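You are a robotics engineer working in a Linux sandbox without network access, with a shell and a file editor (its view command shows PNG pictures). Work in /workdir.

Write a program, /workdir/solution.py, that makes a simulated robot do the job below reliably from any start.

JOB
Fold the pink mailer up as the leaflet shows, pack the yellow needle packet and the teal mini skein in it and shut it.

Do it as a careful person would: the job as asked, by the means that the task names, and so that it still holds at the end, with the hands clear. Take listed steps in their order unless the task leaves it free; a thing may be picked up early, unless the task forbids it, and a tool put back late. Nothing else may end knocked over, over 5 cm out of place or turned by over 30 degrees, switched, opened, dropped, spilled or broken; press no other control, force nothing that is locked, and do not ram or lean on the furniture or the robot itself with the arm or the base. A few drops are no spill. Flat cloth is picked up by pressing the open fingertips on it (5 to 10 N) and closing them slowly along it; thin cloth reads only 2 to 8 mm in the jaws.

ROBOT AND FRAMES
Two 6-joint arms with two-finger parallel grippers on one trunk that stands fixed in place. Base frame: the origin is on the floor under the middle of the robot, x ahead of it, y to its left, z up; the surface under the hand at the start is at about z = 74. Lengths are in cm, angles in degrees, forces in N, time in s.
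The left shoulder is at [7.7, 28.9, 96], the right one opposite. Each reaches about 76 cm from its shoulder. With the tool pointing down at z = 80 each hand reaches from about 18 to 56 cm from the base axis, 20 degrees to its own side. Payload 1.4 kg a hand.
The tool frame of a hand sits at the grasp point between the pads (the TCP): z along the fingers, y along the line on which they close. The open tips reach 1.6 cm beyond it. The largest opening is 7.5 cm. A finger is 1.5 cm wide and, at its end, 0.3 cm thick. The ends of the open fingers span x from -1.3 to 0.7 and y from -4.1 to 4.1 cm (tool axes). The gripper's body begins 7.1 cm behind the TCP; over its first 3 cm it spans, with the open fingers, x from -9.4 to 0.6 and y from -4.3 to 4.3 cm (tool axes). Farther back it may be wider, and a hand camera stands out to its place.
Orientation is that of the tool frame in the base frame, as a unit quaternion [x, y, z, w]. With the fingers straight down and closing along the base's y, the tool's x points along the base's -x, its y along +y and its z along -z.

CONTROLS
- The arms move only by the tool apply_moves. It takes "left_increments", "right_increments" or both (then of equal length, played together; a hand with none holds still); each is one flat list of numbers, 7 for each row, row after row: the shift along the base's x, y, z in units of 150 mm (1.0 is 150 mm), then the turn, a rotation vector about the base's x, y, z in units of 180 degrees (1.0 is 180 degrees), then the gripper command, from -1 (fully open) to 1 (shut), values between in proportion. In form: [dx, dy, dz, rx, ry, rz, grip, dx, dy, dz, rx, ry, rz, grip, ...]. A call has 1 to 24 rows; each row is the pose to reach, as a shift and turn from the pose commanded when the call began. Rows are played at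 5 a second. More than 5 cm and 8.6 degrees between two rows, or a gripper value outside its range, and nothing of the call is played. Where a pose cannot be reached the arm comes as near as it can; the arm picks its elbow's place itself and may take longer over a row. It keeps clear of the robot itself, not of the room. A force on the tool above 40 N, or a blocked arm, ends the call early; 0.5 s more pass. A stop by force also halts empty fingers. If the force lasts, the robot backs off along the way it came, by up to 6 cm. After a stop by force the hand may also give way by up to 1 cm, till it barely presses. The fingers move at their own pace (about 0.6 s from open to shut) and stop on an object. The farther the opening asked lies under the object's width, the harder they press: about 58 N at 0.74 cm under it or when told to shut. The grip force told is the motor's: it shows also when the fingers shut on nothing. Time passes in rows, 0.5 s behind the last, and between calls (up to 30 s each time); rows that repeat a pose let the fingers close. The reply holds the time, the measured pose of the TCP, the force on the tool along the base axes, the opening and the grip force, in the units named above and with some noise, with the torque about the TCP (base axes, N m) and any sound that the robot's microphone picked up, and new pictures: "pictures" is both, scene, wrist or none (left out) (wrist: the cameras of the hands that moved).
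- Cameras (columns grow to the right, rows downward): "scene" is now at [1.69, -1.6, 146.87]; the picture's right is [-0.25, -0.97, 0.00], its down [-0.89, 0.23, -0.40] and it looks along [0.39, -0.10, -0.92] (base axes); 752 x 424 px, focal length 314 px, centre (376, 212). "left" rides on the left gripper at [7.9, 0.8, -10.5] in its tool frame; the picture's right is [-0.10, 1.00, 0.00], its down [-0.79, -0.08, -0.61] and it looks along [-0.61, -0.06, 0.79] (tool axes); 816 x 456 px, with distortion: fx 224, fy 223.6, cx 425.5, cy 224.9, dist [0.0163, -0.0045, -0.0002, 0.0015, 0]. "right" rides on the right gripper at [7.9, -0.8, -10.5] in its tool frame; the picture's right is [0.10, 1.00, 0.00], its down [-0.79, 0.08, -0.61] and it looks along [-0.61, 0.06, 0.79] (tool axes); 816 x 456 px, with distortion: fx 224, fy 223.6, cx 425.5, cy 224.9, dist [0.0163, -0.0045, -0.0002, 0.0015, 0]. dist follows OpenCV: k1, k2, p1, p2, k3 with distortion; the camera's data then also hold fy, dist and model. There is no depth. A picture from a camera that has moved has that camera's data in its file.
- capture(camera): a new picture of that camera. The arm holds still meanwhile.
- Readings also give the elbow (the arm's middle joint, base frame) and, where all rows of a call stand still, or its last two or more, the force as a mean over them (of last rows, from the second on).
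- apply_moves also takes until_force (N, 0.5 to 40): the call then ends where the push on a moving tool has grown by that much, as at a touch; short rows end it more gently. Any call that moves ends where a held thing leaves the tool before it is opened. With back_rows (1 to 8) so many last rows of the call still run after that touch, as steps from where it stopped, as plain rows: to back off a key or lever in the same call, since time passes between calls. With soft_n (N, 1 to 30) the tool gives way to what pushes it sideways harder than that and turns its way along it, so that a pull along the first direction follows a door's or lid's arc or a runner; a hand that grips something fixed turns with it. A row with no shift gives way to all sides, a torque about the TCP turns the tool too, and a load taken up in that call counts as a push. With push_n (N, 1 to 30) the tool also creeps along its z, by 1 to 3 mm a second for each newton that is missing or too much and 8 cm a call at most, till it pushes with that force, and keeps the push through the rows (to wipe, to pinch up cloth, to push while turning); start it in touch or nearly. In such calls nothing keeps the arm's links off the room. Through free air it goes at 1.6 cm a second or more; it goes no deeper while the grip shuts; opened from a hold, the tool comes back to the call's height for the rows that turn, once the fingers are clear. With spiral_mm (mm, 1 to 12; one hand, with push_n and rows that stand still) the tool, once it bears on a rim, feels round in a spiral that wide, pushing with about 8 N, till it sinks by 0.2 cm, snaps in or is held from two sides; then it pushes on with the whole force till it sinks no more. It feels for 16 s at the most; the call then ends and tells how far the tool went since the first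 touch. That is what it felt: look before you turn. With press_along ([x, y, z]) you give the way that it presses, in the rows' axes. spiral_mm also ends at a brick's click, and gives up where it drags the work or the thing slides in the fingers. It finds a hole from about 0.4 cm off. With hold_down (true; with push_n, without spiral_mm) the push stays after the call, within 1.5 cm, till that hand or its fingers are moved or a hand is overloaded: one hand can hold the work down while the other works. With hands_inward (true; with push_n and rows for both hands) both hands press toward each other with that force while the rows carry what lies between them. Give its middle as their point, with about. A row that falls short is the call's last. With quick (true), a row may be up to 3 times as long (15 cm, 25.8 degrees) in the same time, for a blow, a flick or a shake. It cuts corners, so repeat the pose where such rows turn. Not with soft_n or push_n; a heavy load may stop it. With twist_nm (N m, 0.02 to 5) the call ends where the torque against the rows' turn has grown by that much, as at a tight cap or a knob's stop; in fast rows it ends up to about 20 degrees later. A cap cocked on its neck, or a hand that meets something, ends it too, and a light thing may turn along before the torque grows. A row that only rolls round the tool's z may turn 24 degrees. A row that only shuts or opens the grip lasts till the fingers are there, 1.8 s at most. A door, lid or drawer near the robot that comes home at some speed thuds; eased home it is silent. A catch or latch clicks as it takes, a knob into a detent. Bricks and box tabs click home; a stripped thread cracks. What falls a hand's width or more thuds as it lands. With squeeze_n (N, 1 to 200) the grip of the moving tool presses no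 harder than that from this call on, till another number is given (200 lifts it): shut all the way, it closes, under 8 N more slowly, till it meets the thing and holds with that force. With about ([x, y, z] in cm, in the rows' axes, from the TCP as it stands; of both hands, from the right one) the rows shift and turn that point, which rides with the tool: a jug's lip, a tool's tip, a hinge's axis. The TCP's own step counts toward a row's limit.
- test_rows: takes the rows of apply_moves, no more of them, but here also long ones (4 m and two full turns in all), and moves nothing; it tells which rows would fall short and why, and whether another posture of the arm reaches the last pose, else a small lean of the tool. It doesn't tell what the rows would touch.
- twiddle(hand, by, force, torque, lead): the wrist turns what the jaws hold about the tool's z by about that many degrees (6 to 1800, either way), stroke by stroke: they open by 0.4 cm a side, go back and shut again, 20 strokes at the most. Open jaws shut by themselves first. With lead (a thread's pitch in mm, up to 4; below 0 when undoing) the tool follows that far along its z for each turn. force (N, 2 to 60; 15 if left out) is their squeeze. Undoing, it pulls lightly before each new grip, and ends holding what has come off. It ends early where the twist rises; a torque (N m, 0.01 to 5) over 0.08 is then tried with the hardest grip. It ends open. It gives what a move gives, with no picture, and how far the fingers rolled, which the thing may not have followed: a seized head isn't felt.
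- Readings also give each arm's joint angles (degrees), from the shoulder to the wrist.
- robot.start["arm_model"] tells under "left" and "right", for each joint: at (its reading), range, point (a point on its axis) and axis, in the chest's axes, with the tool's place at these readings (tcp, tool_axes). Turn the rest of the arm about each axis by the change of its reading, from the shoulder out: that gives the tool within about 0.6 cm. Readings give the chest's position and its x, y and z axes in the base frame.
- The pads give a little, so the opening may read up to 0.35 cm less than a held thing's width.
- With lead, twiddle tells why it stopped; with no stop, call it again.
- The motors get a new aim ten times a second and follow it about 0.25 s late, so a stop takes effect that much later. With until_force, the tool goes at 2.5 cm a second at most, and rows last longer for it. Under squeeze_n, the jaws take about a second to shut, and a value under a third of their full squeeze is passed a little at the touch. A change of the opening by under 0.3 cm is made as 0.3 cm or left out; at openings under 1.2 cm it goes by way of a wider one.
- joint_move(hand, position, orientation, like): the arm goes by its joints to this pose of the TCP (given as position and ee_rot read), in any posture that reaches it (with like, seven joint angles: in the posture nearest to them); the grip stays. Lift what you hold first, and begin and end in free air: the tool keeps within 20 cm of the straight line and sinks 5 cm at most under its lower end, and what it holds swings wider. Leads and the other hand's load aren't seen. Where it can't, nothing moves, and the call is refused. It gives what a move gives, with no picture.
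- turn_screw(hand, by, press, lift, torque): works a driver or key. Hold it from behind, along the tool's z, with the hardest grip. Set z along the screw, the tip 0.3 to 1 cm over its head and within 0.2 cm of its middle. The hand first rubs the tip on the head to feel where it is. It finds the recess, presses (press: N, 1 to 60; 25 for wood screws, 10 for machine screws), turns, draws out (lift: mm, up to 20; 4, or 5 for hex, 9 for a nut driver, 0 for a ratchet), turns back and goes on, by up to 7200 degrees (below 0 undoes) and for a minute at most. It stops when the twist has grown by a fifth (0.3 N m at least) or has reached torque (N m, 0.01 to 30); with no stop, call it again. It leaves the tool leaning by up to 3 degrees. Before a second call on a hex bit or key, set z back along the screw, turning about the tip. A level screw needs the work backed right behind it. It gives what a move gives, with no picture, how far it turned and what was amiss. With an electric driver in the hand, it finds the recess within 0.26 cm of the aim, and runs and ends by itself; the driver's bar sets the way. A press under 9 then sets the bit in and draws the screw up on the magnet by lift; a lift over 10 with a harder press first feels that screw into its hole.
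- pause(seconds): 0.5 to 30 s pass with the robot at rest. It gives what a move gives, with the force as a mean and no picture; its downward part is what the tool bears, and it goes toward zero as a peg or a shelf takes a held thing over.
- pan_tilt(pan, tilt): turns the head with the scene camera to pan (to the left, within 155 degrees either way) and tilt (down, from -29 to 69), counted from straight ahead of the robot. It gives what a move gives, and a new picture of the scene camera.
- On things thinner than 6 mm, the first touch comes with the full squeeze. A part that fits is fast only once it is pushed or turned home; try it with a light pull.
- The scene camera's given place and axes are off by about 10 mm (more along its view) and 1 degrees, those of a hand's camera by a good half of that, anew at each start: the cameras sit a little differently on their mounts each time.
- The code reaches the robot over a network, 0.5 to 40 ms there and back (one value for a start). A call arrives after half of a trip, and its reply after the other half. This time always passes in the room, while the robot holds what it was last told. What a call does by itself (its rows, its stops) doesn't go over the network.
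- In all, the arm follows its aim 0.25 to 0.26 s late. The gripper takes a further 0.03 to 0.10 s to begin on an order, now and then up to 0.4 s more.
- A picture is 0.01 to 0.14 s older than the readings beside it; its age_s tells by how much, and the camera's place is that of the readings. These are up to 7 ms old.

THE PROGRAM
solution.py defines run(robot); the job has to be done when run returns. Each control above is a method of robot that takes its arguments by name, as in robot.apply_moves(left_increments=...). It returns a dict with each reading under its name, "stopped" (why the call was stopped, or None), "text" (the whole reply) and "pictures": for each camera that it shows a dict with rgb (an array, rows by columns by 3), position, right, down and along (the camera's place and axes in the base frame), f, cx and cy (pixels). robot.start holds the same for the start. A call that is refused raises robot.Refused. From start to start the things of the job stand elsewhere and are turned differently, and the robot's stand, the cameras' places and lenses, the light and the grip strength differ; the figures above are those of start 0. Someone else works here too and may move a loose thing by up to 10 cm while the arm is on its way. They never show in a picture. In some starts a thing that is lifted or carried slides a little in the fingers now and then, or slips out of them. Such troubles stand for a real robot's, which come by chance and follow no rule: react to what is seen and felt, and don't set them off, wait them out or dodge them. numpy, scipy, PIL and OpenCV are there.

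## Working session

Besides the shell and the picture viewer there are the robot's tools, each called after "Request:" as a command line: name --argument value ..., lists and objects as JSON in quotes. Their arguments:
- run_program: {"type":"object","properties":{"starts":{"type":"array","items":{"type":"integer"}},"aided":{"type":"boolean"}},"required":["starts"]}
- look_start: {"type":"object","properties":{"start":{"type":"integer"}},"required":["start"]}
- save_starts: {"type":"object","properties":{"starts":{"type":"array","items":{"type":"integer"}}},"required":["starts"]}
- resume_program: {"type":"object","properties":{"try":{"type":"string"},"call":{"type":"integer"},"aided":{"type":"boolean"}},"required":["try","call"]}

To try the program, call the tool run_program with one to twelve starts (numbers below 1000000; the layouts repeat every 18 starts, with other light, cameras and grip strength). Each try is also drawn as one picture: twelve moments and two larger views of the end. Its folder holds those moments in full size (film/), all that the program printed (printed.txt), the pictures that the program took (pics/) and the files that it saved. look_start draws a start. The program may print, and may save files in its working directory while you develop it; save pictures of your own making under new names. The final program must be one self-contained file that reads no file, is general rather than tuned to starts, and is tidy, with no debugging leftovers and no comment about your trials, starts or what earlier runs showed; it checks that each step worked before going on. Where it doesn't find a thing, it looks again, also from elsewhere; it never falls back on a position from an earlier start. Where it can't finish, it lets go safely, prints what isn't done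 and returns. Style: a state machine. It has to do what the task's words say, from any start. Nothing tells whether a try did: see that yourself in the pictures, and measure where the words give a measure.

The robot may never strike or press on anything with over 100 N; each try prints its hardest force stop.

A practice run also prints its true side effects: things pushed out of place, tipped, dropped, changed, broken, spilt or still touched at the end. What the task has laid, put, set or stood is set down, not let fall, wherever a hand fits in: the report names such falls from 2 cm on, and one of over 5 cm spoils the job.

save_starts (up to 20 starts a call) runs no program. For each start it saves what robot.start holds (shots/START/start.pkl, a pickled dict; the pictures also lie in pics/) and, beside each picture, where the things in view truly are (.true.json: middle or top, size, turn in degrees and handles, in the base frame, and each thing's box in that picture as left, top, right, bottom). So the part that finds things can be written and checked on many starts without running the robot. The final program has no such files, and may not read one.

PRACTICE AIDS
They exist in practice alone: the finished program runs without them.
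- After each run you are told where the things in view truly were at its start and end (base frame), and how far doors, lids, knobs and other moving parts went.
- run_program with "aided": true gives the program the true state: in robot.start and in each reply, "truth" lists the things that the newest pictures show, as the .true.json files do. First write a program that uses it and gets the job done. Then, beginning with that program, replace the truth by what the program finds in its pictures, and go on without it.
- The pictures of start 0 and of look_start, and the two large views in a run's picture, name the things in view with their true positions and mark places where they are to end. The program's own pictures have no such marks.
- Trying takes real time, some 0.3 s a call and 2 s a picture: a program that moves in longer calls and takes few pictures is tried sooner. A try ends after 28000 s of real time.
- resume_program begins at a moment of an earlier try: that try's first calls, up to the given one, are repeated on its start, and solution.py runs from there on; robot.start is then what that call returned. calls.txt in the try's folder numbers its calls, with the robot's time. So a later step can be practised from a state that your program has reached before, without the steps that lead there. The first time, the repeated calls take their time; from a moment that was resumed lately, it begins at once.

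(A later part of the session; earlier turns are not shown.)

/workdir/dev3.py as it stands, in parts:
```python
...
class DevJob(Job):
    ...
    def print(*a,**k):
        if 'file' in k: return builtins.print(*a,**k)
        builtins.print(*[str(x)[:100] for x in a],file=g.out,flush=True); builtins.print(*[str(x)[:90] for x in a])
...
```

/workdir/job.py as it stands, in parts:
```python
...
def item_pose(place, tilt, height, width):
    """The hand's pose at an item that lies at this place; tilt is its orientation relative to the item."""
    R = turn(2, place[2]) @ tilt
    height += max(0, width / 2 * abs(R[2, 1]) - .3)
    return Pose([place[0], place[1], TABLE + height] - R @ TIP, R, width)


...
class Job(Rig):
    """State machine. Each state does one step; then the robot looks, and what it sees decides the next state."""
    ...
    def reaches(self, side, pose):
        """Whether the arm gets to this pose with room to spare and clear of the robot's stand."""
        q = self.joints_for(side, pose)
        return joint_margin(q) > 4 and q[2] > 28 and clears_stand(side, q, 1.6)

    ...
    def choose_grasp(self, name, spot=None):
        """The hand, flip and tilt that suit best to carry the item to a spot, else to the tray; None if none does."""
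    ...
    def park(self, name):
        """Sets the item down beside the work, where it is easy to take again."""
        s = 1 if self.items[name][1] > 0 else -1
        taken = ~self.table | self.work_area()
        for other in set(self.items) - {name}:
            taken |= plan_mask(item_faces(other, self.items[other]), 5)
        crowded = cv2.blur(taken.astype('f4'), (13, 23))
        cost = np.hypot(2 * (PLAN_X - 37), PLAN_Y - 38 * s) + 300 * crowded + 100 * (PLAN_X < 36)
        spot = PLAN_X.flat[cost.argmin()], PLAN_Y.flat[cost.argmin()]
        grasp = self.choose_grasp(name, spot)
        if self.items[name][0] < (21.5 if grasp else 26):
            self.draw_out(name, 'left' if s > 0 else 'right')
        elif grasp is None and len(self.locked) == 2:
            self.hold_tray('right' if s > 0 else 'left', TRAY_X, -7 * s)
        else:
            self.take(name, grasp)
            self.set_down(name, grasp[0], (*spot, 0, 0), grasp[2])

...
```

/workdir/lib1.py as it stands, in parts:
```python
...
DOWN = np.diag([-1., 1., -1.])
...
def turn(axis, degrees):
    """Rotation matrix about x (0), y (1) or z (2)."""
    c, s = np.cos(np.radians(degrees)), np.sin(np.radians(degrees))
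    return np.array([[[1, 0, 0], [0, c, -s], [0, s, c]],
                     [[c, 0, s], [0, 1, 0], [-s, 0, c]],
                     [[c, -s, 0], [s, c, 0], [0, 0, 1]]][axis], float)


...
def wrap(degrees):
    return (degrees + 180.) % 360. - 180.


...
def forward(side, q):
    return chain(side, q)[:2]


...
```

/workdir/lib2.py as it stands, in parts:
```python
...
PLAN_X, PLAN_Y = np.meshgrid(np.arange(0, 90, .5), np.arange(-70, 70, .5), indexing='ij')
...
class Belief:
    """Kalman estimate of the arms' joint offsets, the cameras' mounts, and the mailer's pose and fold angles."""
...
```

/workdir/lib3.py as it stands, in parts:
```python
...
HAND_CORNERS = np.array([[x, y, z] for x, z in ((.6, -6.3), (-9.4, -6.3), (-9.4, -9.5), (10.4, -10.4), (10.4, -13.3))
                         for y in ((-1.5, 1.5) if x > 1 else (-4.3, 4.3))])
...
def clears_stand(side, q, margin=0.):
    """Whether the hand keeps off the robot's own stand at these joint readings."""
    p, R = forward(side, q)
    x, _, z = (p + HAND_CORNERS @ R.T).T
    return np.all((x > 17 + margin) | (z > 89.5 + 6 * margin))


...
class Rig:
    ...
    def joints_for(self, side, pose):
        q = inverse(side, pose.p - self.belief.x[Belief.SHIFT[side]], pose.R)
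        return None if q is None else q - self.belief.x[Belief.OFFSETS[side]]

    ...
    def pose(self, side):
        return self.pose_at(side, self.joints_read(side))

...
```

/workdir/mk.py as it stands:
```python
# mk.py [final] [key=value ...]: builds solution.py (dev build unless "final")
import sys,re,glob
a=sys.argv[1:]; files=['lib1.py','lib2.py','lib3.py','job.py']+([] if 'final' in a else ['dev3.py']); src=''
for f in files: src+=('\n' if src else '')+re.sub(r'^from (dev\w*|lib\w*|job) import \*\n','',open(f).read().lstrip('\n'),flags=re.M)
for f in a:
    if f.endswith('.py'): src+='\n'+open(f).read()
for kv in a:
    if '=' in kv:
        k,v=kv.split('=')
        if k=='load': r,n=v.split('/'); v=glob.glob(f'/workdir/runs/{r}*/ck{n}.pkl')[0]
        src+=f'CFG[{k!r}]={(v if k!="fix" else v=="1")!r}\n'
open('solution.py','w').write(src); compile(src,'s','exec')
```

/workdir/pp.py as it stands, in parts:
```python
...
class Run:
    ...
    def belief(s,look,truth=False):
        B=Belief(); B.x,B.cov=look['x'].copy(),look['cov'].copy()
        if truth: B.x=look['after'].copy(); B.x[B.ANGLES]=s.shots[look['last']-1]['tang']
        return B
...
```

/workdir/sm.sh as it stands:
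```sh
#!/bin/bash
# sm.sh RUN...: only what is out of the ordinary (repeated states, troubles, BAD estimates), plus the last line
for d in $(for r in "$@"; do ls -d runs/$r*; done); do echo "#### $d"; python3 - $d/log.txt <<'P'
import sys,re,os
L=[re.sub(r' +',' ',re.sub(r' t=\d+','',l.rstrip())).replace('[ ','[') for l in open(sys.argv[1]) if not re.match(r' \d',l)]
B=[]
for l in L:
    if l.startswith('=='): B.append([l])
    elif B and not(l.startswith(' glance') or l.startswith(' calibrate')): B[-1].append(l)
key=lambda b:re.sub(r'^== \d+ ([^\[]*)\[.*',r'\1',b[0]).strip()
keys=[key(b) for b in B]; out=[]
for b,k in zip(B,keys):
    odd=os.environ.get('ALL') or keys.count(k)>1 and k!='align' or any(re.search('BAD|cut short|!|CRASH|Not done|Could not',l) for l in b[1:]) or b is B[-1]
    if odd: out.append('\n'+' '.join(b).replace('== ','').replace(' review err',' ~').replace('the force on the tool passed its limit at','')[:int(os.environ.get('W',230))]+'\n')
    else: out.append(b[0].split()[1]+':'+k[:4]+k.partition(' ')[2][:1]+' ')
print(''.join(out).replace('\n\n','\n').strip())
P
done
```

Request:
run_program --starts '[63,64,65,66,67,68,69,70]' --aided true

```text
start 63: the program ran to its end; ended at 1018 s after 481 calls; force stops 1, the hardest at 40 N; side effects: none; picture: runs/127_start63/film.png
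truly, at the start (base frame, cm): pink mailer middle [40.9, 14.4, 74.1], turned -106.0 degrees; yellow needle packet middle [25.2, -20.4, 74.8], turned -150.0 degrees; pink mailer inside top [41.3, 14.3, 74.3], turned -106.0 degrees; teal mini skein middle [53.7, 39.8, 75.7], turned -22.0 degrees; pink mailer right front ear middle [29.1, 5.8, 74.1], turned to -0.0 degrees (shut 90.0, open 0.0); pink mailer right inner wall middle [35.4, -4.2, 74.1], turned to 0.0 degrees (shut 90.0, open 0.0); pink mailer right wall top middle [36.4, -0.9, 74.1], turned to 0.0 degrees (shut 90.0, open 0.0); pink mailer right outer wall middle [37.4, 2.4, 74.1], turned to -0.0 degrees (shut 90.0, open 0.0); pink mailer front wall middle [32.2, 17.0, 74.1], turned to 0.0 degrees (shut 90.0, open 0.0); pink mailer right back ear middle [46.2, 0.8, 74.1], turned to 0.0 degrees (shut 90.0, open 0.0); pink mailer back wall middle [49.6, 11.9, 74.1], turned to -0.0 degrees (shut 90.0, open 0.0); pink mailer right lid wing middle [55.2, -0.8, 74.1], turned to 0.0 degrees (shut 90.0, open 0.0); pink mailer left front ear middle [35.6, 28.1, 74.1], turned to -0.0 degrees (shut 90.0, open 0.0); pink mailer left outer wall middle [44.4, 26.4, 74.1], turned to -0.0 degrees (shut 90.0, open 0.0); pink mailer lid middle [58.1, 9.4, 74.1], turned to -0.0 degrees (shut 90.0, open 0.0); pink mailer left back ear middle [52.7, 23.1, 74.1], turned to 0.0 degrees (shut 90.0, open 0.0)
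truly, at the end (base frame, cm): pink mailer right wall top middle [37.1, -8.5, 80.5], turned to 89.8 degrees (shut 90.0, open 0.0); pink mailer left wall top middle [37.0, 9.5, 80.5], turned to 90.1 degrees (shut 90.0, open 0.0); pink mailer right outer wall middle [37.1, -8.9, 77.3], turned to 89.6 degrees (shut 90.0, open 0.0); pink mailer right inner wall middle [37.1, -8.1, 77.4], turned to 89.6 degrees (shut 90.0, open 0.0); pink mailer right lid wing middle [37.2, -7.5, 77.9], turned to 94.4 degrees (shut 90.0, open 0.0); pink mailer left outer wall middle [37.0, 9.8, 77.3], turned to 89.6 degrees (shut 90.0, open 0.0); pink mailer left inner wall middle [37.0, 9.1, 77.4], turned to 89.3 degrees (shut 90.0, open 0.0); pink mailer left lid wing middle [37.1, 8.5, 77.9], turned to 94.2 degrees (shut 90.0, open 0.0); pink mailer lid middle [37.1, 0.5, 80.2], turned to 91.5 degrees (shut 90.0, open 0.0); pink mailer front wall middle [31.1, 0.4, 77.3], turned to 89.4 degrees (shut 90.0, open 0.0); pink mailer tuck flap middle [31.4, 0.4, 77.2], turned to 88.1 degrees (shut 90.0, open 0.0); pink mailer back wall middle [42.9, 0.5, 77.3], turned to 90.8 degrees (shut 90.0, open 0.0)
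truly, parts that move: pink mailer right front ear turns from 90 (shut) to 0 (open) degrees: -0 at the start, -14.4 to 143.2 on the way, 89.5 at the end; pink mailer right inner wall turns from 90 (shut) to 0 (open) degrees: 0 at the start, 0 to 112.3 on the way, 89.6 at the end; pink mailer right wall top turns from 90 (shut) to 0 (open) degrees: 0 at the start, -3.5 to 90.9 on the way, 89.8 at the end; pink mailer right outer wall turns from 90 (shut) to 0 (open) degrees: -0 at the start, -1 to 91.1 on the way, 89.6 at the end; pink mailer front wall turns from 90 (shut) to 0 (open) degrees: 0 at the start, 0 to 141.8 on the way, 89.4 at the end; pink mailer right back ear turns from 90 (shut) to 0 (open) degrees: 0 at the start, -9.9 to 139.3 on the way, 89.5 at the end; pink mailer back wall turns from 90 (shut) to 0 (open) degrees: -0 at the start, -0.1 to 141.6 on the way, 90.8 at the end; pink mailer right lid wing turns from 90 (shut) to 0 (open) degrees: 0 at the start, 0 to 158 on the way, 94.4 at the end
lift_edge left was cut short: stopped in row 1 (left hand): the force on the tool passed its limit at 40 N (the readings
Done: the mailer is folded, packed and shut.

start 64: the program ran to its end; ended at 787 s after 415 calls; force stops 0; side effects: none; picture: runs/127_start64/film.png
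truly, at the start (base frame, cm): pink mailer middle [44.5, 8.6, 74.1], turned -55.0 degrees; yellow needle packet middle [67.4, -16.7, 74.8], turned 169.0 degrees; pink mailer inside top [44.9, 8.8, 74.3], turned -55.0 degrees; teal mini skein middle [62.2, 34.1, 75.7], turned -27.0 degrees; pink mailer left inner wall middle [33.3, 24.4, 74.1], turned to 0.0 degrees (shut 90.0, open 0.0); pink mailer left wall top middle [35.3, 21.6, 74.1], turned to 0.0 degrees (shut 90.0, open 0.0); pink mailer left outer wall middle [37.3, 18.8, 74.1], turned to -0.0 degrees (shut 90.0, open 0.0); pink mailer left back ear middle [45.0, 23.2, 74.1], turned to 0.0 degrees (shut 90.0, open 0.0); pink mailer left front ear middle [30.5, 12.9, 74.1], turned to -0.0 degrees (shut 90.0, open 0.0); pink mailer left lid wing middle [53.1, 27.6, 74.1], turned to 0.0 degrees (shut 90.0, open 0.0)
truly, at the end (base frame, cm): pink mailer middle [44.4, 0.3, 74.2], turned -89.0 degrees; yellow needle packet middle [36.7, -37.6, 74.8], turned -179.0 degrees; pink mailer inside top [44.8, 0.3, 74.3], turned -89.0 degrees; teal mini skein middle [36.6, 37.6, 75.7], turned 6.0 degrees; pink mailer left lid wing middle [51.9, 11.0, 86.1], turned to 0.1 degrees (shut 90.0, open 0.0); pink mailer right inner wall middle [44.9, -19.1, 74.7], turned to 12.4 degrees (shut 90.0, open 0.0); pink mailer left front ear middle [40.6, 9.4, 77.5], turned to 84.3 degrees (shut 90.0, open 0.0); pink mailer right lid wing middle [51.7, -10.0, 86.2], turned to 15.7 degrees (shut 90.0, open 0.0); pink mailer right front ear middle [41.0, -9.0, 77.5], turned to 85.8 degrees (shut 90.0, open 0.0); pink mailer left inner wall middle [44.0, 19.7, 74.2], turned to 0.2 degrees (shut 90.0, open 0.0); pink mailer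 left wall top middle [44.1, 16.2, 74.2], turned to 0.3 degrees (shut 90.0, open 0.0); pink mailer right wall top middle [44.8, -15.7, 74.2], turned to -1.4 degrees (shut 90.0, open 0.0); pink mailer left outer wall middle [44.2, 12.8, 74.2], turned to 0.2 degrees (shut 90.0, open 0.0); pink mailer right outer wall middle [44.7, -12.2, 74.2], turned to -0.0 degrees (shut 90.0, open 0.0); pink mailer left back ear middle [48.0, 9.7, 77.5], turned to 82.6 degrees (shut 90.0, open 0.0); pink mailer right back ear middle [48.4, -9.0, 77.5], turned to 82.4 degrees (shut 90.0, open 0.0)
truly, parts that move: pink mailer left inner wall turns from 90 (shut) to 0 (open) degrees: 0 at the start, 0 to 0.3 on the way, 0.2 at the end; pink mailer left wall top turns from 90 (shut) to 0 (open) degrees: 0 at the start, -0.2 to 0.4 on the way, 0.3 at the end; pink mailer left outer wall turns from 90 (shut) to 0 (open) degrees: -0 at the start, -0.2 to 0.4 on the way, 0.2 at the end; pink mailer left back ear turns from 90 (shut) to 0 (open) degrees: 0 at the start, -1 to 139.9 on the way, 82.6 at the end; pink mailer left front ear turns from 90 (shut) to 0 (open) degrees: -0 at the start, -8.2 to 142.5 on the way, 84.3 at the end; pink mailer left lid wing turns from 90 (shut) to 0 (open) degrees: 0 at the start, 0 to 0.1 on the way, 0.1 at the end; pink mailer back wall turns from 90 (shut) to 0 (open) degrees: -0 at the start, -0.1 to 141.7 on the way, 81.7 at the end; pink mailer lid turns from 90 (shut) to 0 (open) degrees: -0 at the start, -0.4 to 2.1 on the way, -0.3 at the end
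Gave up at the step park skein - not done: folding the mailer, packing the skein, packing the packet, shutting the lid

start 65: the program ran to its end; ended at 1045 s after 508 calls; force stops 0; side effects: none; picture: runs/127_start65/film.png
truly, at the start (base frame, cm): pink mailer middle [45.9, 5.2, 74.1], turned -154.0 degrees; yellow needle packet middle [40.9, -27.5, 74.8], turned -150.0 degrees; pink mailer inside top [46.1, 4.8, 74.3], turned -154.0 degrees; teal mini skein middle [41.2, 26.1, 75.7], turned -36.0 degrees; pink mailer right back ear middle [39.3, -7.9, 74.1], turned to 0.0 degrees (shut 90.0, open 0.0); pink mailer right inner wall middle [28.4, -3.2, 74.1], turned to 0.0 degrees (shut 90.0, open 0.0); pink mailer right wall top middle [31.5, -1.7, 74.1], turned to 0.0 degrees (shut 90.0, open 0.0); pink mailer right outer wall middle [34.6, -0.2, 74.1], turned to -0.0 degrees (shut 90.0, open 0.0); pink mailer right lid wing middle [44.2, -15.6, 74.1], turned to 0.0 degrees (shut 90.0, open 0.0); pink mailer right front ear middle [31.6, 8.2, 74.1], turned to -0.0 degrees (shut 90.0, open 0.0); pink mailer back wall middle [49.8, -3.0, 74.1], turned to -0.0 degrees (shut 90.0, open 0.0); pink mailer lid middle [53.6, -11.0, 74.1], turned to -0.0 degrees (shut 90.0, open 0.0); pink mailer tuck flap middle [57.3, -18.7, 74.1], turned to -0.0 degrees (shut 90.0, open 0.0); pink mailer front wall middle [42.0, 13.3, 74.1], turned to 0.0 degrees (shut 90.0, open 0.0); pink mailer left back ear middle [60.2, 2.2, 74.1], turned to 0.0 degrees (shut 90.0, open 0.0); pink mailer left lid wing middle [63.2, -6.5, 74.1], turned to 0.0 degrees (shut 90.0, open 0.0)
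truly, at the end (base frame, cm): pink mailer right wall top middle [36.5, -9.6, 80.5], turned to 89.4 degrees (shut 90.0, open 0.0); pink mailer left wall top middle [37.5, 8.4, 80.5], turned to 90.2 degrees (shut 90.0, open 0.0); pink mailer right outer wall middle [36.5, -10.0, 77.3], turned to 89.6 degrees (shut 90.0, open 0.0); pink mailer right inner wall middle [36.5, -9.3, 77.4], turned to 90.0 degrees (shut 90.0, open 0.0); pink mailer right lid wing middle [36.7, -8.6, 77.9], turned to 95.3 degrees (shut 90.0, open 0.0); pink mailer left outer wall middle [37.5, 8.7, 77.3], turned to 89.6 degrees (shut 90.0, open 0.0); pink mailer left inner wall middle [37.5, 8.0, 77.3], turned to 89.1 degrees (shut 90.0, open 0.0); pink mailer left lid wing middle [37.6, 7.4, 77.9], turned to 93.8 degrees (shut 90.0, open 0.0); pink mailer lid middle [37.1, -0.6, 80.2], turned to 91.5 degrees (shut 90.0, open 0.0); pink mailer front wall middle [31.1, -0.3, 77.3], turned to 89.4 degrees (shut 90.0, open 0.0); pink mailer tuck flap middle [31.4, -0.3, 77.2], turned to 88.1 degrees (shut 90.0, open 0.0); pink mailer back wall middle [42.9, -1.0, 77.3], turned to 90.8 degrees (shut 90.0, open 0.0)
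truly, parts that move: pink mailer right back ear turns from 90 (shut) to 0 (open) degrees: 0 at the start, -8.2 to 139.8 on the way, 89.5 at the end; pink mailer right inner wall turns from 90 (shut) to 0 (open) degrees: 0 at the start, 0 to 111.2 on the way, 90 at the end; pink mailer right wall top turns from 90 (shut) to 0 (open) degrees: 0 at the start, -1.6 to 91.1 on the way, 89.4 at the end; pink mailer right outer wall turns from 90 (shut) to 0 (open) degrees: -0 at the start, -0.2 to 90.4 on the way, 89.6 at the end; pink mailer right lid wing turns from 90 (shut) to 0 (open) degrees: 0 at the start, 0 to 159.5 on the way, 95.3 at the end; pink mailer right front ear turns from 90 (shut) to 0 (open) degrees: -0 at the start, -12.6 to 144 on the way, 89.5 at the end; pink mailer back wall turns from 90 (shut) to 0 (open) degrees: -0 at the start, -0.1 to 141.1 on the way, 90.8 at the end; pink mailer lid turns from 90 (shut) to 0 (open) degrees: -0 at the start, -25.9 to 91.5 on the way, 91.5 at the end
Done: the mailer is folded, packed and shut.

start 66: the program ran to its end; ended at 253 s after 193 calls; force stops 0; side effects: none; picture: runs/127_start66/film.png
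truly, at the start (base frame, cm): pink mailer middle [43.4, 0.4, 74.1], turned -160.0 degrees; yellow needle packet middle [46.4, -37.1, 74.8], turned 10.0 degrees; pink mailer inside top [43.6, 0.1, 74.3], turned -160.0 degrees; teal mini skein middle [50.6, 23.7, 75.7], turned 23.0 degrees; pink mailer right lid wing middle [39.7, -20.1, 74.1], turned to 0.0 degrees (shut 90.0, open 0.0); pink mailer right back ear middle [35.5, -11.9, 74.1], turned to 0.0 degrees (shut 90.0, open 0.0); pink mailer lid middle [49.5, -16.4, 74.1], turned to -0.0 degrees (shut 90.0, open 0.0); pink mailer back wall middle [46.5, -8.1, 74.1], turned to -0.0 degrees (shut 90.0, open 0.0); pink mailer tuck flap middle [52.4, -24.4, 74.1], turned to -0.0 degrees (shut 90.0, open 0.0); pink mailer right outer wall middle [31.7, -3.8, 74.1], turned to -0.0 degrees (shut 90.0, open 0.0); pink mailer right wall top middle [28.4, -5.0, 74.1], turned to -0.0 degrees (shut 90.0, open 0.0); pink mailer right inner wall middle [25.2, -6.2, 74.1], turned to 0.0 degrees (shut 90.0, open 0.0); pink mailer left lid wing middle [59.5, -12.9, 74.1], turned to 0.0 degrees (shut 90.0, open 0.0); pink mailer left back ear middle [57.4, -4.0, 74.1], turned to 0.0 degrees (shut 90.0, open 0.0); pink mailer right front ear middle [29.5, 4.9, 74.1], turned to -0.0 degrees (shut 90.0, open 0.0); pink mailer front wall middle [40.4, 8.9, 74.1], turned to 0.0 degrees (shut 90.0, open 0.0)
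truly, at the end (base frame, cm): pink mailer middle [43.4, 0.4, 74.1], turned -160.0 degrees; yellow needle packet middle [46.4, -37.1, 74.8], turned 10.0 degrees; pink mailer inside top [43.6, 0.1, 74.3], turned -160.0 degrees; teal mini skein middle [36.6, 38.2, 75.7], turned 5.0 degrees; pink mailer right lid wing middle [39.7, -20.1, 74.1], turned to 0.0 degrees (shut 90.0, open 0.0); pink mailer right back ear middle [35.5, -11.9, 74.1], turned to 0.0 degrees (shut 90.0, open 0.0); pink mailer front wall middle [40.4, 8.9, 74.1], turned to 0.0 degrees (shut 90.0, open 0.0); pink mailer lid middle [49.5, -16.4, 74.1], turned to -0.0 degrees (shut 90.0, open 0.0); pink mailer back wall middle [46.5, -8.1, 74.1], turned to -0.0 degrees (shut 90.0, open 0.0); pink mailer left front ear middle [51.3, 12.8, 74.1], turned to -0.0 degrees (shut 90.0, open 0.0); pink mailer tuck flap middle [52.4, -24.4, 74.1], turned to -0.0 degrees (shut 90.0, open 0.0); pink mailer right outer wall middle [31.7, -3.8, 74.1], turned to -0.0 degrees (shut 90.0, open 0.0); pink mailer right wall top middle [28.4, -5.0, 74.1], turned to -0.0 degrees (shut 90.0, open 0.0); pink mailer right front ear middle [29.5, 4.9, 74.1], turned to -0.0 degrees (shut 90.0, open 0.0); pink mailer right inner wall middle [25.2, -6.2, 74.1], turned to 0.0 degrees (shut 90.0, open 0.0); pink mailer left lid wing middle [59.5, -12.9, 74.1], turned to 0.0 degrees (shut 90.0, open 0.0)
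truly, parts that move: pink mailer right lid wing turns from 90 (shut) to 0 (open) degrees: 0 at the start, 0 to 0 on the way, 0 at the end; pink mailer right back ear turns from 90 (shut) to 0 (open) degrees: 0 at the start, 0 to 0 on the way, 0 at the end; pink mailer lid turns from 90 (shut) to 0 (open) degrees: -0 at the start, -0 to -0 on the way, -0 at the end; pink mailer back wall turns from 90 (shut) to 0 (open) degrees: -0 at the start, -0 to -0 on the way, -0 at the end; pink mailer tuck flap turns from 90 (shut) to 0 (open) degrees: -0 at the start, -0 to -0 on the way, -0 at the end; pink mailer right outer wall turns from 90 (shut) to 0 (open) degrees: -0 at the start, -0 to -0 on the way, -0 at the end; pink mailer right wall top turns from 90 (shut) to 0 (open) degrees: -0 at the start, -0 to -0 on the way, -0 at the end; pink mailer right inner wall turns from 90 (shut) to 0 (open) degrees: 0 at the start, 0 to 0 on the way, 0 at the end
Gave up at the step park skein - not done: folding the mailer, packing the skein, packing the packet, shutting the lid

start 67: the program ran to its end; ended at 1042 s after 498 calls; force stops 0; side effects: none; picture: runs/127_start67/film.png
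truly, at the start (base frame, cm): pink mailer middle [46.7, 12.5, 74.1], turned -131.0 degrees; yellow needle packet middle [47.0, -12.0, 74.8], turned -40.0 degrees; pink mailer inside top [47.0, 12.2, 74.3], turned -131.0 degrees; teal mini skein middle [52.3, 33.0, 75.7], turned -1.0 degrees; pink mailer left front ear middle [47.5, 27.1, 74.1], turned to -0.0 degrees (shut 90.0, open 0.0); pink mailer right inner wall middle [34.1, -2.3, 74.1], turned to 0.0 degrees (shut 90.0, open 0.0)
truly, at the end (base frame, cm): pink mailer right wall top middle [37.0, -8.4, 80.5], turned to 90.2 degrees (shut 90.0, open 0.0); pink mailer left wall top middle [37.4, 9.6, 80.4], turned to 90.8 degrees (shut 90.0, open 0.0); pink mailer right outer wall middle [37.0, -8.8, 77.3], turned to 89.6 degrees (shut 90.0, open 0.0); pink mailer right inner wall middle [37.0, -8.1, 77.3], turned to 89.2 degrees (shut 90.0, open 0.0); pink mailer right lid wing middle [37.1, -7.5, 77.9], turned to 93.5 degrees (shut 90.0, open 0.0); pink mailer left outer wall middle [37.4, 9.9, 77.3], turned to 89.6 degrees (shut 90.0, open 0.0); pink mailer left inner wall middle [37.4, 9.2, 77.3], turned to 88.6 degrees (shut 90.0, open 0.0); pink mailer left lid wing middle [37.5, 8.6, 77.9], turned to 93.3 degrees (shut 90.0, open 0.0); pink mailer lid middle [37.3, 0.6, 80.2], turned to 91.5 degrees (shut 90.0, open 0.0); pink mailer front wall middle [31.3, 0.7, 77.3], turned to 89.4 degrees (shut 90.0, open 0.0); pink mailer tuck flap middle [31.6, 0.7, 77.2], turned to 88.1 degrees (shut 90.0, open 0.0); pink mailer back wall middle [43.1, 0.4, 77.3], turned to 90.8 degrees (shut 90.0, open 0.0)
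truly, parts that move: pink mailer left front ear turns from 90 (shut) to 0 (open) degrees: -0 at the start, -9.6 to 142.6 on the way, 89.5 at the end; pink mailer right inner wall turns from 90 (shut) to 0 (open) degrees: 0 at the start, -0.1 to 111.9 on the way, 89.2 at the end; pink mailer front wall turns from 90 (shut) to 0 (open) degrees: 0 at the start, 0 to 139.5 on the way, 89.4 at the end; pink mailer right front ear turns from 90 (shut) to 0 (open) degrees: -0 at the start, -9.6 to 142.8 on the way, 89.5 at the end; pink mailer left outer wall turns from 90 (shut) to 0 (open) degrees: -0 at the start, -0.2 to 90.3 on the way, 89.6 at the end; pink mailer left wall top turns from 90 (shut) to 0 (open) degrees: 0 at the start, -0.9 to 98.4 on the way, 90.8 at the end; pink mailer left inner wall turns from 90 (shut) to 0 (open) degrees: 0 at the start, 0 to 109.6 on the way, 88.6 at the end; pink mailer left back ear turns from 90 (shut) to 0 (open) degrees: 0 at the start, -1.1 to 137.4 on the way, 89.5 at the end
Done: the mailer is folded, packed and shut.

start 68: the program ran to its end; ended at 238 s after 193 calls; force stops 0; side effects: none; picture: runs/127_start68/film.png
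truly, at the start (base frame, cm): pink mailer middle [32.1, 10.7, 74.1], turned 178.0 degrees; yellow needle packet middle [44.0, -29.4, 74.8], turned -24.0 degrees; pink mailer inside top [32.1, 10.3, 74.3], turned 178.0 degrees; teal mini skein middle [36.5, 28.6, 75.7], turned -5.0 degrees; pink mailer front wall middle [32.4, 19.8, 74.1], turned to 0.0 degrees (shut 90.0, open 0.0); pink mailer left front ear middle [44.0, 19.3, 74.1], turned to -0.0 degrees (shut 90.0, open 0.0); pink mailer right front ear middle [20.8, 20.0, 74.1], turned to -0.0 degrees (shut 90.0, open 0.0); pink mailer left outer wall middle [44.6, 10.4, 74.1], turned to -0.0 degrees (shut 90.0, open 0.0); pink mailer lid middle [31.6, -7.2, 74.1], turned to -0.0 degrees (shut 90.0, open 0.0); pink mailer right lid wing middle [21.0, -6.9, 74.1], turned to 0.0 degrees (shut 90.0, open 0.0); pink mailer back wall middle [31.9, 1.7, 74.1], turned to -0.0 degrees (shut 90.0, open 0.0); pink mailer right back ear middle [20.3, 2.2, 74.1], turned to 0.0 degrees (shut 90.0, open 0.0); pink mailer left wall top middle [48.1, 10.2, 74.1], turned to 0.0 degrees (shut 90.0, open 0.0); pink mailer right outer wall middle [19.6, 11.1, 74.1], turned to -0.0 degrees (shut 90.0, open 0.0); pink mailer tuck flap middle [31.3, -15.7, 74.1], turned to -0.0 degrees (shut 90.0, open 0.0); pink mailer left inner wall middle [51.5, 10.1, 74.1], turned to 0.0 degrees (shut 90.0, open 0.0)
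truly, at the end (base frame, cm): pink mailer middle [32.1, 10.7, 74.1], turned 178.0 degrees; yellow needle packet middle [44.0, -29.4, 74.8], turned -24.0 degrees; pink mailer inside top [32.1, 10.3, 74.3], turned 178.0 degrees; teal mini skein middle [36.8, 37.9, 75.7], turned 1.0 degrees; pink mailer lid middle [31.6, -7.2, 74.1], turned to -0.0 degrees (shut 90.0, open 0.0); pink mailer tuck flap middle [31.3, -15.7, 74.1], turned to -0.0 degrees (shut 90.0, open 0.0); pink mailer right lid wing middle [21.0, -6.9, 74.1], turned to 0.0 degrees (shut 90.0, open 0.0); pink mailer front wall middle [32.4, 19.8, 74.1], turned to 0.0 degrees (shut 90.0, open 0.0); pink mailer back wall middle [31.9, 1.7, 74.1], turned to -0.0 degrees (shut 90.0, open 0.0); pink mailer right front ear middle [20.8, 20.0, 74.1], turned to -0.0 degrees (shut 90.0, open 0.0); pink mailer left lid wing middle [42.1, -7.6, 74.1], turned to 0.0 degrees (shut 90.0, open 0.0); pink mailer right back ear middle [20.3, 2.2, 74.1], turned to 0.0 degrees (shut 90.0, open 0.0); pink mailer left back ear middle [43.5, 1.5, 74.1], turned to 0.0 degrees (shut 90.0, open 0.0); pink mailer left front ear middle [44.0, 19.3, 74.1], turned to -0.0 degrees (shut 90.0, open 0.0); pink mailer right outer wall middle [19.6, 11.1, 74.1], turned to -0.0 degrees (shut 90.0, open 0.0); pink mailer right wall top middle [16.2, 11.2, 74.1], turned to -0.0 degrees (shut 90.0, open 0.0)
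truly, parts that move: pink mailer front wall turns from 90 (shut) to 0 (open) degrees: 0 at the start, 0 to 0 on the way, 0 at the end; pink mailer left front ear turns from 90 (shut) to 0 (open) degrees: -0 at the start, -0 to -0 on the way, -0 at the end; pink mailer right front ear turns from 90 (shut) to 0 (open) degrees: -0 at the start, -0 to -0 on the way, -0 at the end; pink mailer left outer wall turns from 90 (shut) to 0 (open) degrees: -0 at the start, -0 to -0 on the way, -0 at the end; pink mailer lid turns from 90 (shut) to 0 (open) degrees: -0 at the start, -0 to -0 on the way, -0 at the end; pink mailer right lid wing turns from 90 (shut) to 0 (open) degrees: 0 at the start, 0 to 0 on the way, 0 at the end; pink mailer back wall turns from 90 (shut) to 0 (open) degrees: -0 at the start, -0 to -0 on the way, -0 at the end; pink mailer right back ear turns from 90 (shut) to 0 (open) degrees: 0 at the start, 0 to 0 on the way, 0 at the end
Gave up at the step park skein - not done: folding the mailer, packing the skein, packing the packet, shutting the lid

start 69: the program ran to its end; ended at 252 s after 193 calls; force stops 0; side effects: none; picture: runs/127_start69/film.png
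truly, at the start (base frame, cm): pink mailer middle [46.5, -0.2, 74.1], turned -119.0 degrees; yellow needle packet middle [37.9, -28.8, 74.8], turned -152.0 degrees; pink mailer inside top [46.8, -0.4, 74.3], turned -119.0 degrees; teal mini skein middle [57.7, 27.2, 75.7], turned -41.0 degrees; pink mailer right front ear middle [33.0, -6.0, 74.1], turned to -0.0 degrees (shut 90.0, open 0.0); pink mailer right wall top middle [38.7, -14.2, 74.1], turned to 0.0 degrees (shut 90.0, open 0.0); pink mailer right inner wall middle [37.0, -17.2, 74.1], turned to 0.0 degrees (shut 90.0, open 0.0); pink mailer right outer wall middle [40.4, -11.1, 74.1], turned to -0.0 degrees (shut 90.0, open 0.0); pink mailer front wall middle [38.6, 4.2, 74.1], turned to 0.0 degrees (shut 90.0, open 0.0); pink mailer right back ear middle [48.6, -14.7, 74.1], turned to 0.0 degrees (shut 90.0, open 0.0); pink mailer back wall middle [54.4, -4.7, 74.1], turned to -0.0 degrees (shut 90.0, open 0.0); pink mailer right lid wing middle [57.1, -18.2, 74.1], turned to 0.0 degrees (shut 90.0, open 0.0); pink mailer left front ear middle [44.4, 14.3, 74.1], turned to -0.0 degrees (shut 90.0, open 0.0); pink mailer left outer wall middle [52.6, 10.7, 74.1], turned to -0.0 degrees (shut 90.0, open 0.0); pink mailer lid middle [62.2, -9.0, 74.1], turned to -0.0 degrees (shut 90.0, open 0.0); pink mailer left back ear middle [59.9, 5.6, 74.1], turned to 0.0 degrees (shut 90.0, open 0.0)
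truly, at the end (base frame, cm): pink mailer middle [46.5, -0.2, 74.1], turned -119.0 degrees; yellow needle packet middle [37.9, -28.8, 74.8], turned -152.0 degrees; pink mailer inside top [46.8, -0.4, 74.3], turned -119.0 degrees; teal mini skein middle [35.6, 38.4, 75.7], turned 6.0 degrees; pink mailer right inner wall middle [37.0, -17.2, 74.1], turned to 0.0 degrees (shut 90.0, open 0.0); pink mailer left front ear middle [44.4, 14.3, 74.1], turned to -0.0 degrees (shut 90.0, open 0.0); pink mailer right wall top middle [38.7, -14.2, 74.1], turned to 0.0 degrees (shut 90.0, open 0.0); pink mailer right outer wall middle [40.4, -11.1, 74.1], turned to -0.0 degrees (shut 90.0, open 0.0); pink mailer right back ear middle [48.6, -14.7, 74.1], turned to 0.0 degrees (shut 90.0, open 0.0); pink mailer left outer wall middle [52.6, 10.7, 74.1], turned to -0.0 degrees (shut 90.0, open 0.0); pink mailer left wall top middle [54.3, 13.7, 74.1], turned to 0.0 degrees (shut 90.0, open 0.0); pink mailer front wall middle [38.6, 4.2, 74.1], turned to 0.0 degrees (shut 90.0, open 0.0); pink mailer left inner wall middle [56.0, 16.7, 74.1], turned to 0.0 degrees (shut 90.0, open 0.0); pink mailer right lid wing middle [57.1, -18.2, 74.1], turned to 0.0 degrees (shut 90.0, open 0.0); pink mailer right front ear middle [33.0, -6.0, 74.1], turned to -0.0 degrees (shut 90.0, open 0.0); pink mailer back wall middle [54.4, -4.7, 74.1], turned to -0.0 degrees (shut 90.0, open 0.0)
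truly, parts that move: pink mailer right front ear turns from 90 (shut) to 0 (open) degrees: -0 at the start, -0 to -0 on the way, -0 at the end; pink mailer right wall top turns from 90 (shut) to 0 (open) degrees: 0 at the start, 0 to 0 on the way, 0 at the end; pink mailer right inner wall turns from 90 (shut) to 0 (open) degrees: 0 at the start, 0 to 0 on the way, 0 at the end; pink mailer right outer wall turns from 90 (shut) to 0 (open) degrees: -0 at the start, -0 to -0 on the way, -0 at the end; pink mailer front wall turns from 90 (shut) to 0 (open) degrees: 0 at the start, 0 to 0 on the way, 0 at the end; pink mailer right back ear turns from 90 (shut) to 0 (open) degrees: 0 at the start, 0 to 0 on the way, 0 at the end; pink mailer back wall turns from 90 (shut) to 0 (open) degrees: -0 at the start, -0 to -0 on the way, -0 at the end; pink mailer right lid wing turns from 90 (shut) to 0 (open) degrees: 0 at the start, 0 to 0 on the way, 0 at the end
Gave up at the step park skein - not done: folding the mailer, packing the skein, packing the packet, shutting the lid

start 70: the program ran to its end; ended at 259 s after 193 calls; force stops 0; side effects: none; picture: runs/127_start70/film.png
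truly, at the start (base frame, cm): pink mailer middle [44.3, -10.8, 74.1], turned -82.0 degrees; yellow needle packet middle [45.7, -45.0, 74.8], turned -60.0 degrees; pink mailer inside top [44.7, -10.8, 74.3], turned -82.0 degrees; teal mini skein middle [58.7, 28.5, 75.7], turned -9.0 degrees; pink mailer right front ear middle [37.0, -23.5, 74.1], turned to -0.0 degrees (shut 90.0, open 0.0); pink mailer right outer wall middle [46.0, -23.2, 74.1], turned to -0.0 degrees (shut 90.0, open 0.0); pink mailer front wall middle [35.3, -12.0, 74.1], turned to 0.0 degrees (shut 90.0, open 0.0); pink mailer right wall top middle [46.4, -26.6, 74.1], turned to 0.0 degrees (shut 90.0, open 0.0); pink mailer right inner wall middle [46.9, -30.0, 74.1], turned to 0.0 degrees (shut 90.0, open 0.0); pink mailer right back ear middle [54.7, -21.1, 74.1], turned to 0.0 degrees (shut 90.0, open 0.0); pink mailer back wall middle [53.3, -9.6, 74.1], turned to -0.0 degrees (shut 90.0, open 0.0); pink mailer left front ear middle [33.9, -0.5, 74.1], turned to -0.0 degrees (shut 90.0, open 0.0); pink mailer left outer wall middle [42.6, 1.6, 74.1], turned to -0.0 degrees (shut 90.0, open 0.0); pink mailer right lid wing middle [63.6, -18.8, 74.1], turned to 0.0 degrees (shut 90.0, open 0.0); pink mailer left wall top middle [42.1, 5.0, 74.1], turned to 0.0 degrees (shut 90.0, open 0.0); pink mailer left back ear middle [51.5, 1.9, 74.1], turned to 0.0 degrees (shut 90.0, open 0.0)
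truly, at the end (base frame, cm): pink mailer middle [44.3, -10.8, 74.1], turned -82.0 degrees; yellow needle packet middle [45.7, -45.0, 74.8], turned -60.0 degrees; pink mailer inside top [44.7, -10.8, 74.3], turned -82.0 degrees; teal mini skein middle [36.8, 37.8, 75.7], turned 1.0 degrees; pink mailer left inner wall middle [41.7, 8.4, 74.1], turned to 0.0 degrees (shut 90.0, open 0.0); pink mailer left wall top middle [42.1, 5.0, 74.1], turned to 0.0 degrees (shut 90.0, open 0.0); pink mailer right front ear middle [37.0, -23.5, 74.1], turned to -0.0 degrees (shut 90.0, open 0.0); pink mailer left outer wall middle [42.6, 1.6, 74.1], turned to -0.0 degrees (shut 90.0, open 0.0); pink mailer right inner wall middle [46.9, -30.0, 74.1], turned to 0.0 degrees (shut 90.0, open 0.0); pink mailer right wall top middle [46.4, -26.6, 74.1], turned to 0.0 degrees (shut 90.0, open 0.0); pink mailer right outer wall middle [46.0, -23.2, 74.1], turned to -0.0 degrees (shut 90.0, open 0.0); pink mailer left front ear middle [33.9, -0.5, 74.1], turned to -0.0 degrees (shut 90.0, open 0.0); pink mailer left back ear middle [51.5, 1.9, 74.1], turned to 0.0 degrees (shut 90.0, open 0.0); pink mailer right back ear middle [54.7, -21.1, 74.1], turned to 0.0 degrees (shut 90.0, open 0.0); pink mailer front wall middle [35.3, -12.0, 74.1], turned to 0.0 degrees (shut 90.0, open 0.0); pink mailer left lid wing middle [60.7, 2.1, 74.1], turned to 0.0 degrees (shut 90.0, open 0.0)
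truly, parts that move: pink mailer right front ear turns from 90 (shut) to 0 (open) degrees: -0 at the start, -0 to -0 on the way, -0 at the end; pink mailer right outer wall turns from 90 (shut) to 0 (open) degrees: -0 at the start, -0 to -0 on the way, -0 at the end; pink mailer front wall turns from 90 (shut) to 0 (open) degrees: 0 at the start, 0 to 0 on the way, 0 at the end; pink mailer right wall top turns from 90 (shut) to 0 (open) degrees: 0 at the start, 0 to 0 on the way, 0 at the end; pink mailer right inner wall turns from 90 (shut) to 0 (open) degrees: 0 at the start, 0 to 0 on the way, 0 at the end; pink mailer right back ear turns from 90 (shut) to 0 (open) degrees: 0 at the start, 0 to 0 on the way, 0 at the end; pink mailer back wall turns from 90 (shut) to 0 (open) degrees: -0 at the start, -0 to -0 on the way, -0 at the end; pink mailer left front ear turns from 90 (shut) to 0 (open) degrees: -0 at the start, -0 to -0 on the way, -0 at the end
Gave up at the step park skein - not done: folding the mailer, packing the skein, packing the packet, shutting the lid
```

```bash
cd /workdir && cat > t20.py <<'E'
from pp import *
import job,lib3
for n in (64,66,68,69,70):
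    r=Run(f'127_start{n}'); l=r.looks[-1]; J=Job.__new__(Job); J.belief=Belief(); J.belief.x=l['after']; J.items=l['items']; p=J.items['skein']
    out=[]
    for h in (.8,7):
        q=J.joints_for('left',item_pose([*p[:2],wrap(2*p[2])/2],turn(1,-32)@DOWN,h,6.5)); P,R=forward('left',q); c=P+HAND_CORNERS@R.T; out.append(c[c[:,0].argmin()])
    print(n,p,out,J.choose_grasp('skein') is not None)
E
python3 t20.py; python3 - <<'E'
def sub(f,a,b):
    s=open(f).read(); assert s.count(a)==1,(a,s.count(a)); open(f,'w').write(s.replace(a,b))
sub('job.py','clears_stand(side, q, 1.6)','clears_stand(side, q, 1.6 * (pose.p[0] < 29))')
sub('job.py','cost = np.hypot(2 * (PLAN_X - 37), PLAN_Y - 38 * s)',"cost = np.hypot(2 * (PLAN_X - 37 - self.tries['park', name]), PLAN_Y - 38 * s)")
E
python3 t20.py; python3 dry.py 0 1 2 3 4 5 6 7 8 9 10 11 12 13 14 15 16 17 2>&1 | grep -v -e ^start -e ^Done | cut -c1-200; W=200 ./sm.sh 127_start63 127_start65 127_start67
```

```text
64 [37. 38.  0.  0.] [array([20.1, 36.9, 81.9]), array([20.1, 36.9, 88.1])] False
66 [37. 38.  0.  0.] [array([19.8, 37.6, 81.6]), array([19.8, 37.6, 87.7])] False
68 [37. 38.  0.  0.] [array([19.9, 36.6, 81.8]), array([19.9, 36.6, 87.9])] False
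69 [37. 38.  0.  0.] [array([19.4, 38.7, 82. ]), array([19.3, 38.6, 88.1])] False
70 [37. 38.  0.  0.] [array([20.2, 38.9, 81.8]), array([20.2, 38.9, 88. ])] False
64 [37. 38.  0.  0.] [array([20.1, 36.9, 81.9]), array([20.1, 36.9, 88.1])] True
66 [37. 38.  0.  0.] [array([19.8, 37.6, 81.6]), array([19.8, 37.6, 87.7])] True
68 [37. 38.  0.  0.] [array([19.9, 36.6, 81.8]), array([19.9, 36.6, 87.9])] True
69 [37. 38.  0.  0.] [array([19.4, 38.7, 82. ]), array([19.3, 38.6, 88.1])] True
70 [37. 38.  0.  0.] [array([20.2, 38.9, 81.8]), array([20.2, 38.9, 88. ])] True
   ['park skein', 'park packet', 'align']
   ['park skein', 'park packet', 'align']
   ['park skein', 'park packet', 'align', 'align', 'align']
   park skein 10 calls 45 rows margin=(1, 'l', 9) elbow=62 x=25.7 z=3.3
   ['park skein', 'park packet', 'align']
   ['park skein', 'park packet', 'align']
   ['park skein', 'park packet', 'align']
   ['park skein', 'align']
   ['park skein', 'park packet', 'align', 'align']
   ['park skein', 'park packet', 'align']
   park packet 10 calls 51 rows margin=(1, 'r', 9) elbow=62 x=25.9 z=3.3
   ['park packet', 'align']
   ['park skein', 'park packet', 'align']
   ['park skein', 'park packet', 'align', 'align']
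   ['park skein', 'align', 'align']
   ['park skein', 'park packet', 'align', 'align']
   ['park skein', 'park packet', 'align', 'align', 'align']
   ['park skein', 'park packet', 'align']
   ['park skein', 'align']
   ['park skein', 'align', 'align']
#### runs/127_start63
0:expl 5:cali 49:parkp 65:alig 78:alig 91:lift 121:set_ 138:rais 172:foldr 198:foldl 222:squa 234:liftr 251:rollr 
286 lift_edge left [44.7 2.1 -89. ] front=88 back=87 lid=-1 RW=16 LFE=85 LBE=83 lift_edge left was cut short: stopped in row 1 (left hand):  40 N (the readings are from  ~[-0. -1.5 -0.7]
306:rolll 344:bend 
368 bend_wing right [36.6 1.4 -89. ] front=90 back=91 lid=-7 flap=62 RW=16  BAD glance err[0. -1.5 -0.3]  BAD ~[0.2 -1.4 -0.6] RW=100/95
390 bend_wing left [36.6 1.3 -89. ] front=90 back=89 lid=-10 flap=62 RW=95  BAD ~[0.2 -1.4 -0.4] LW=104/97
413 pack skein [36.5 1.2 -89. ] front=90 back=89 lid=-2 flap=61 RW=94 LW=97  BAD glance err[0.2 -1.4 -0.4] LW=104/97  ~[0.1 -1.4 -0.9]
432:packp 451:shut 
end 481 [37.1 0.5 -89. ] base=0 front=89 back=91 lid=92 flap=88 RFE=90 RBE=90 RO=90 RT=90 RI=90 RW=94 LFE=90 LBE=90 LO=90 LT=90 LI=89 LW=94 cpu=23
#### runs/127_start65
0:expl 5:cali 49:parks 65:parkp 81:alig 94:alig 107:lift 
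139 set_back [34. -0.2 -91. ] back=49 flap=-2 RW=17  BAD glance err[-0.6 0.6 0.1] back=44/49 lid=7/1 RW=20/17  ~[-0.3 0.6 0.5]
156:rais 191:foldr 217:foldl 241:squa 253:liftr 270:rollr 313:liftl 329:rolll 369:bend 
393 bend_wing right [36.7 -0.5 -90. ] front=90 back=91 lid=-8 flap=63 RW=16  BAD ~[-0.1 0.6 0.3] RW=106/96
417 bend_wing left [36.5 -0.6 -91. ] front=90 back=89 lid=-11 flap=63 RW=96  BAD glance err[-0.3 0.5 0.4] RW=106/96  BAD glance err[-0.3 0.6 -0.4] RW=107/96  BAD ~[-0.1 0.5 -0.4] RW=105/95
440 pack skein [36.4 -0.6 -90. ] front=90 back=89 lid=-6 flap=63 RW=95 LW=95  BAD glance err[-0.1 0.6 -0.3] RW=105/95  ~[-0.2 0.5 -0.3]
459:packp 478:shut 
end 508 [37. -0.6 -93. ] base=0 front=89 back=91 lid=92 flap=88 RFE=90 RBE=90 RO=90 RT=89 RI=90 RW=95 LFE=90 LBE=90 LO=90 LT=90 LI=89 LW=94 cpu=24
#### runs/127_start67
0:expl 5:cali 49:parks 65:parkp 81:alig 94:alig 107:lift 137:set_ 154:rais 190:foldr 216:foldl 241:squa 253:liftr 272:rollr 310:liftl 327:rolll 365:bend 
389 bend_wing right [36.4 0.5 -90. ] front=90 back=91 lid=-8 flap=63 RW=16  BAD ~[-0. -0.3 -0.2] RW=99/94
411 bend_wing left [36.6 0.5 -89. ] front=90 back=90 lid=-10 flap=62 RW=94  BAD glance err[-0.1 -0.3 0.1] RW=99/94  BAD glance err[-0. -0.3 -0.7] RW=99/94  ~[0. -0.4 -0.1] RW=98/94
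434 pack skein [36.6 0.6 -89. ] front=90 back=89 lid=-3 flap=62 RW=94 LW=97  BAD ~[-0. -0.4 0. ] LW=105/93
453 pack packet [36.7 0.6 -89. ] front=90 back=89 lid=-3 flap=60 RW=94 LW=93  BAD glance err[-0. -0.4 0. ] LW=105/93  ~[-0. -0.4 -0.1]
472 shut [37.1 0.8 -90. ] front=90 back=89 lid=-3 flap=60 RW=94 LW=93  mid err[-0. -0.3 -0.2]  misfit 0.033  BAD mid err[0. -0.3 -0. ] flap=115/120  misfit 0.022  mid err[-0.1 -0.2 0.5] lid=75/72  mis
end 498 [37.2 0.6 -91. ] base=0 front=89 back=91 lid=92 flap=88 RFE=90 RBE=90 RO=90 RT=90 RI=89 RW=94 LFE=90 LBE=90 LO=90 LT=91 LI=89 LW=93 cpu=23
```

```bash
cd /workdir; python3 mk.py fix=0
```

```text
(no output)
```

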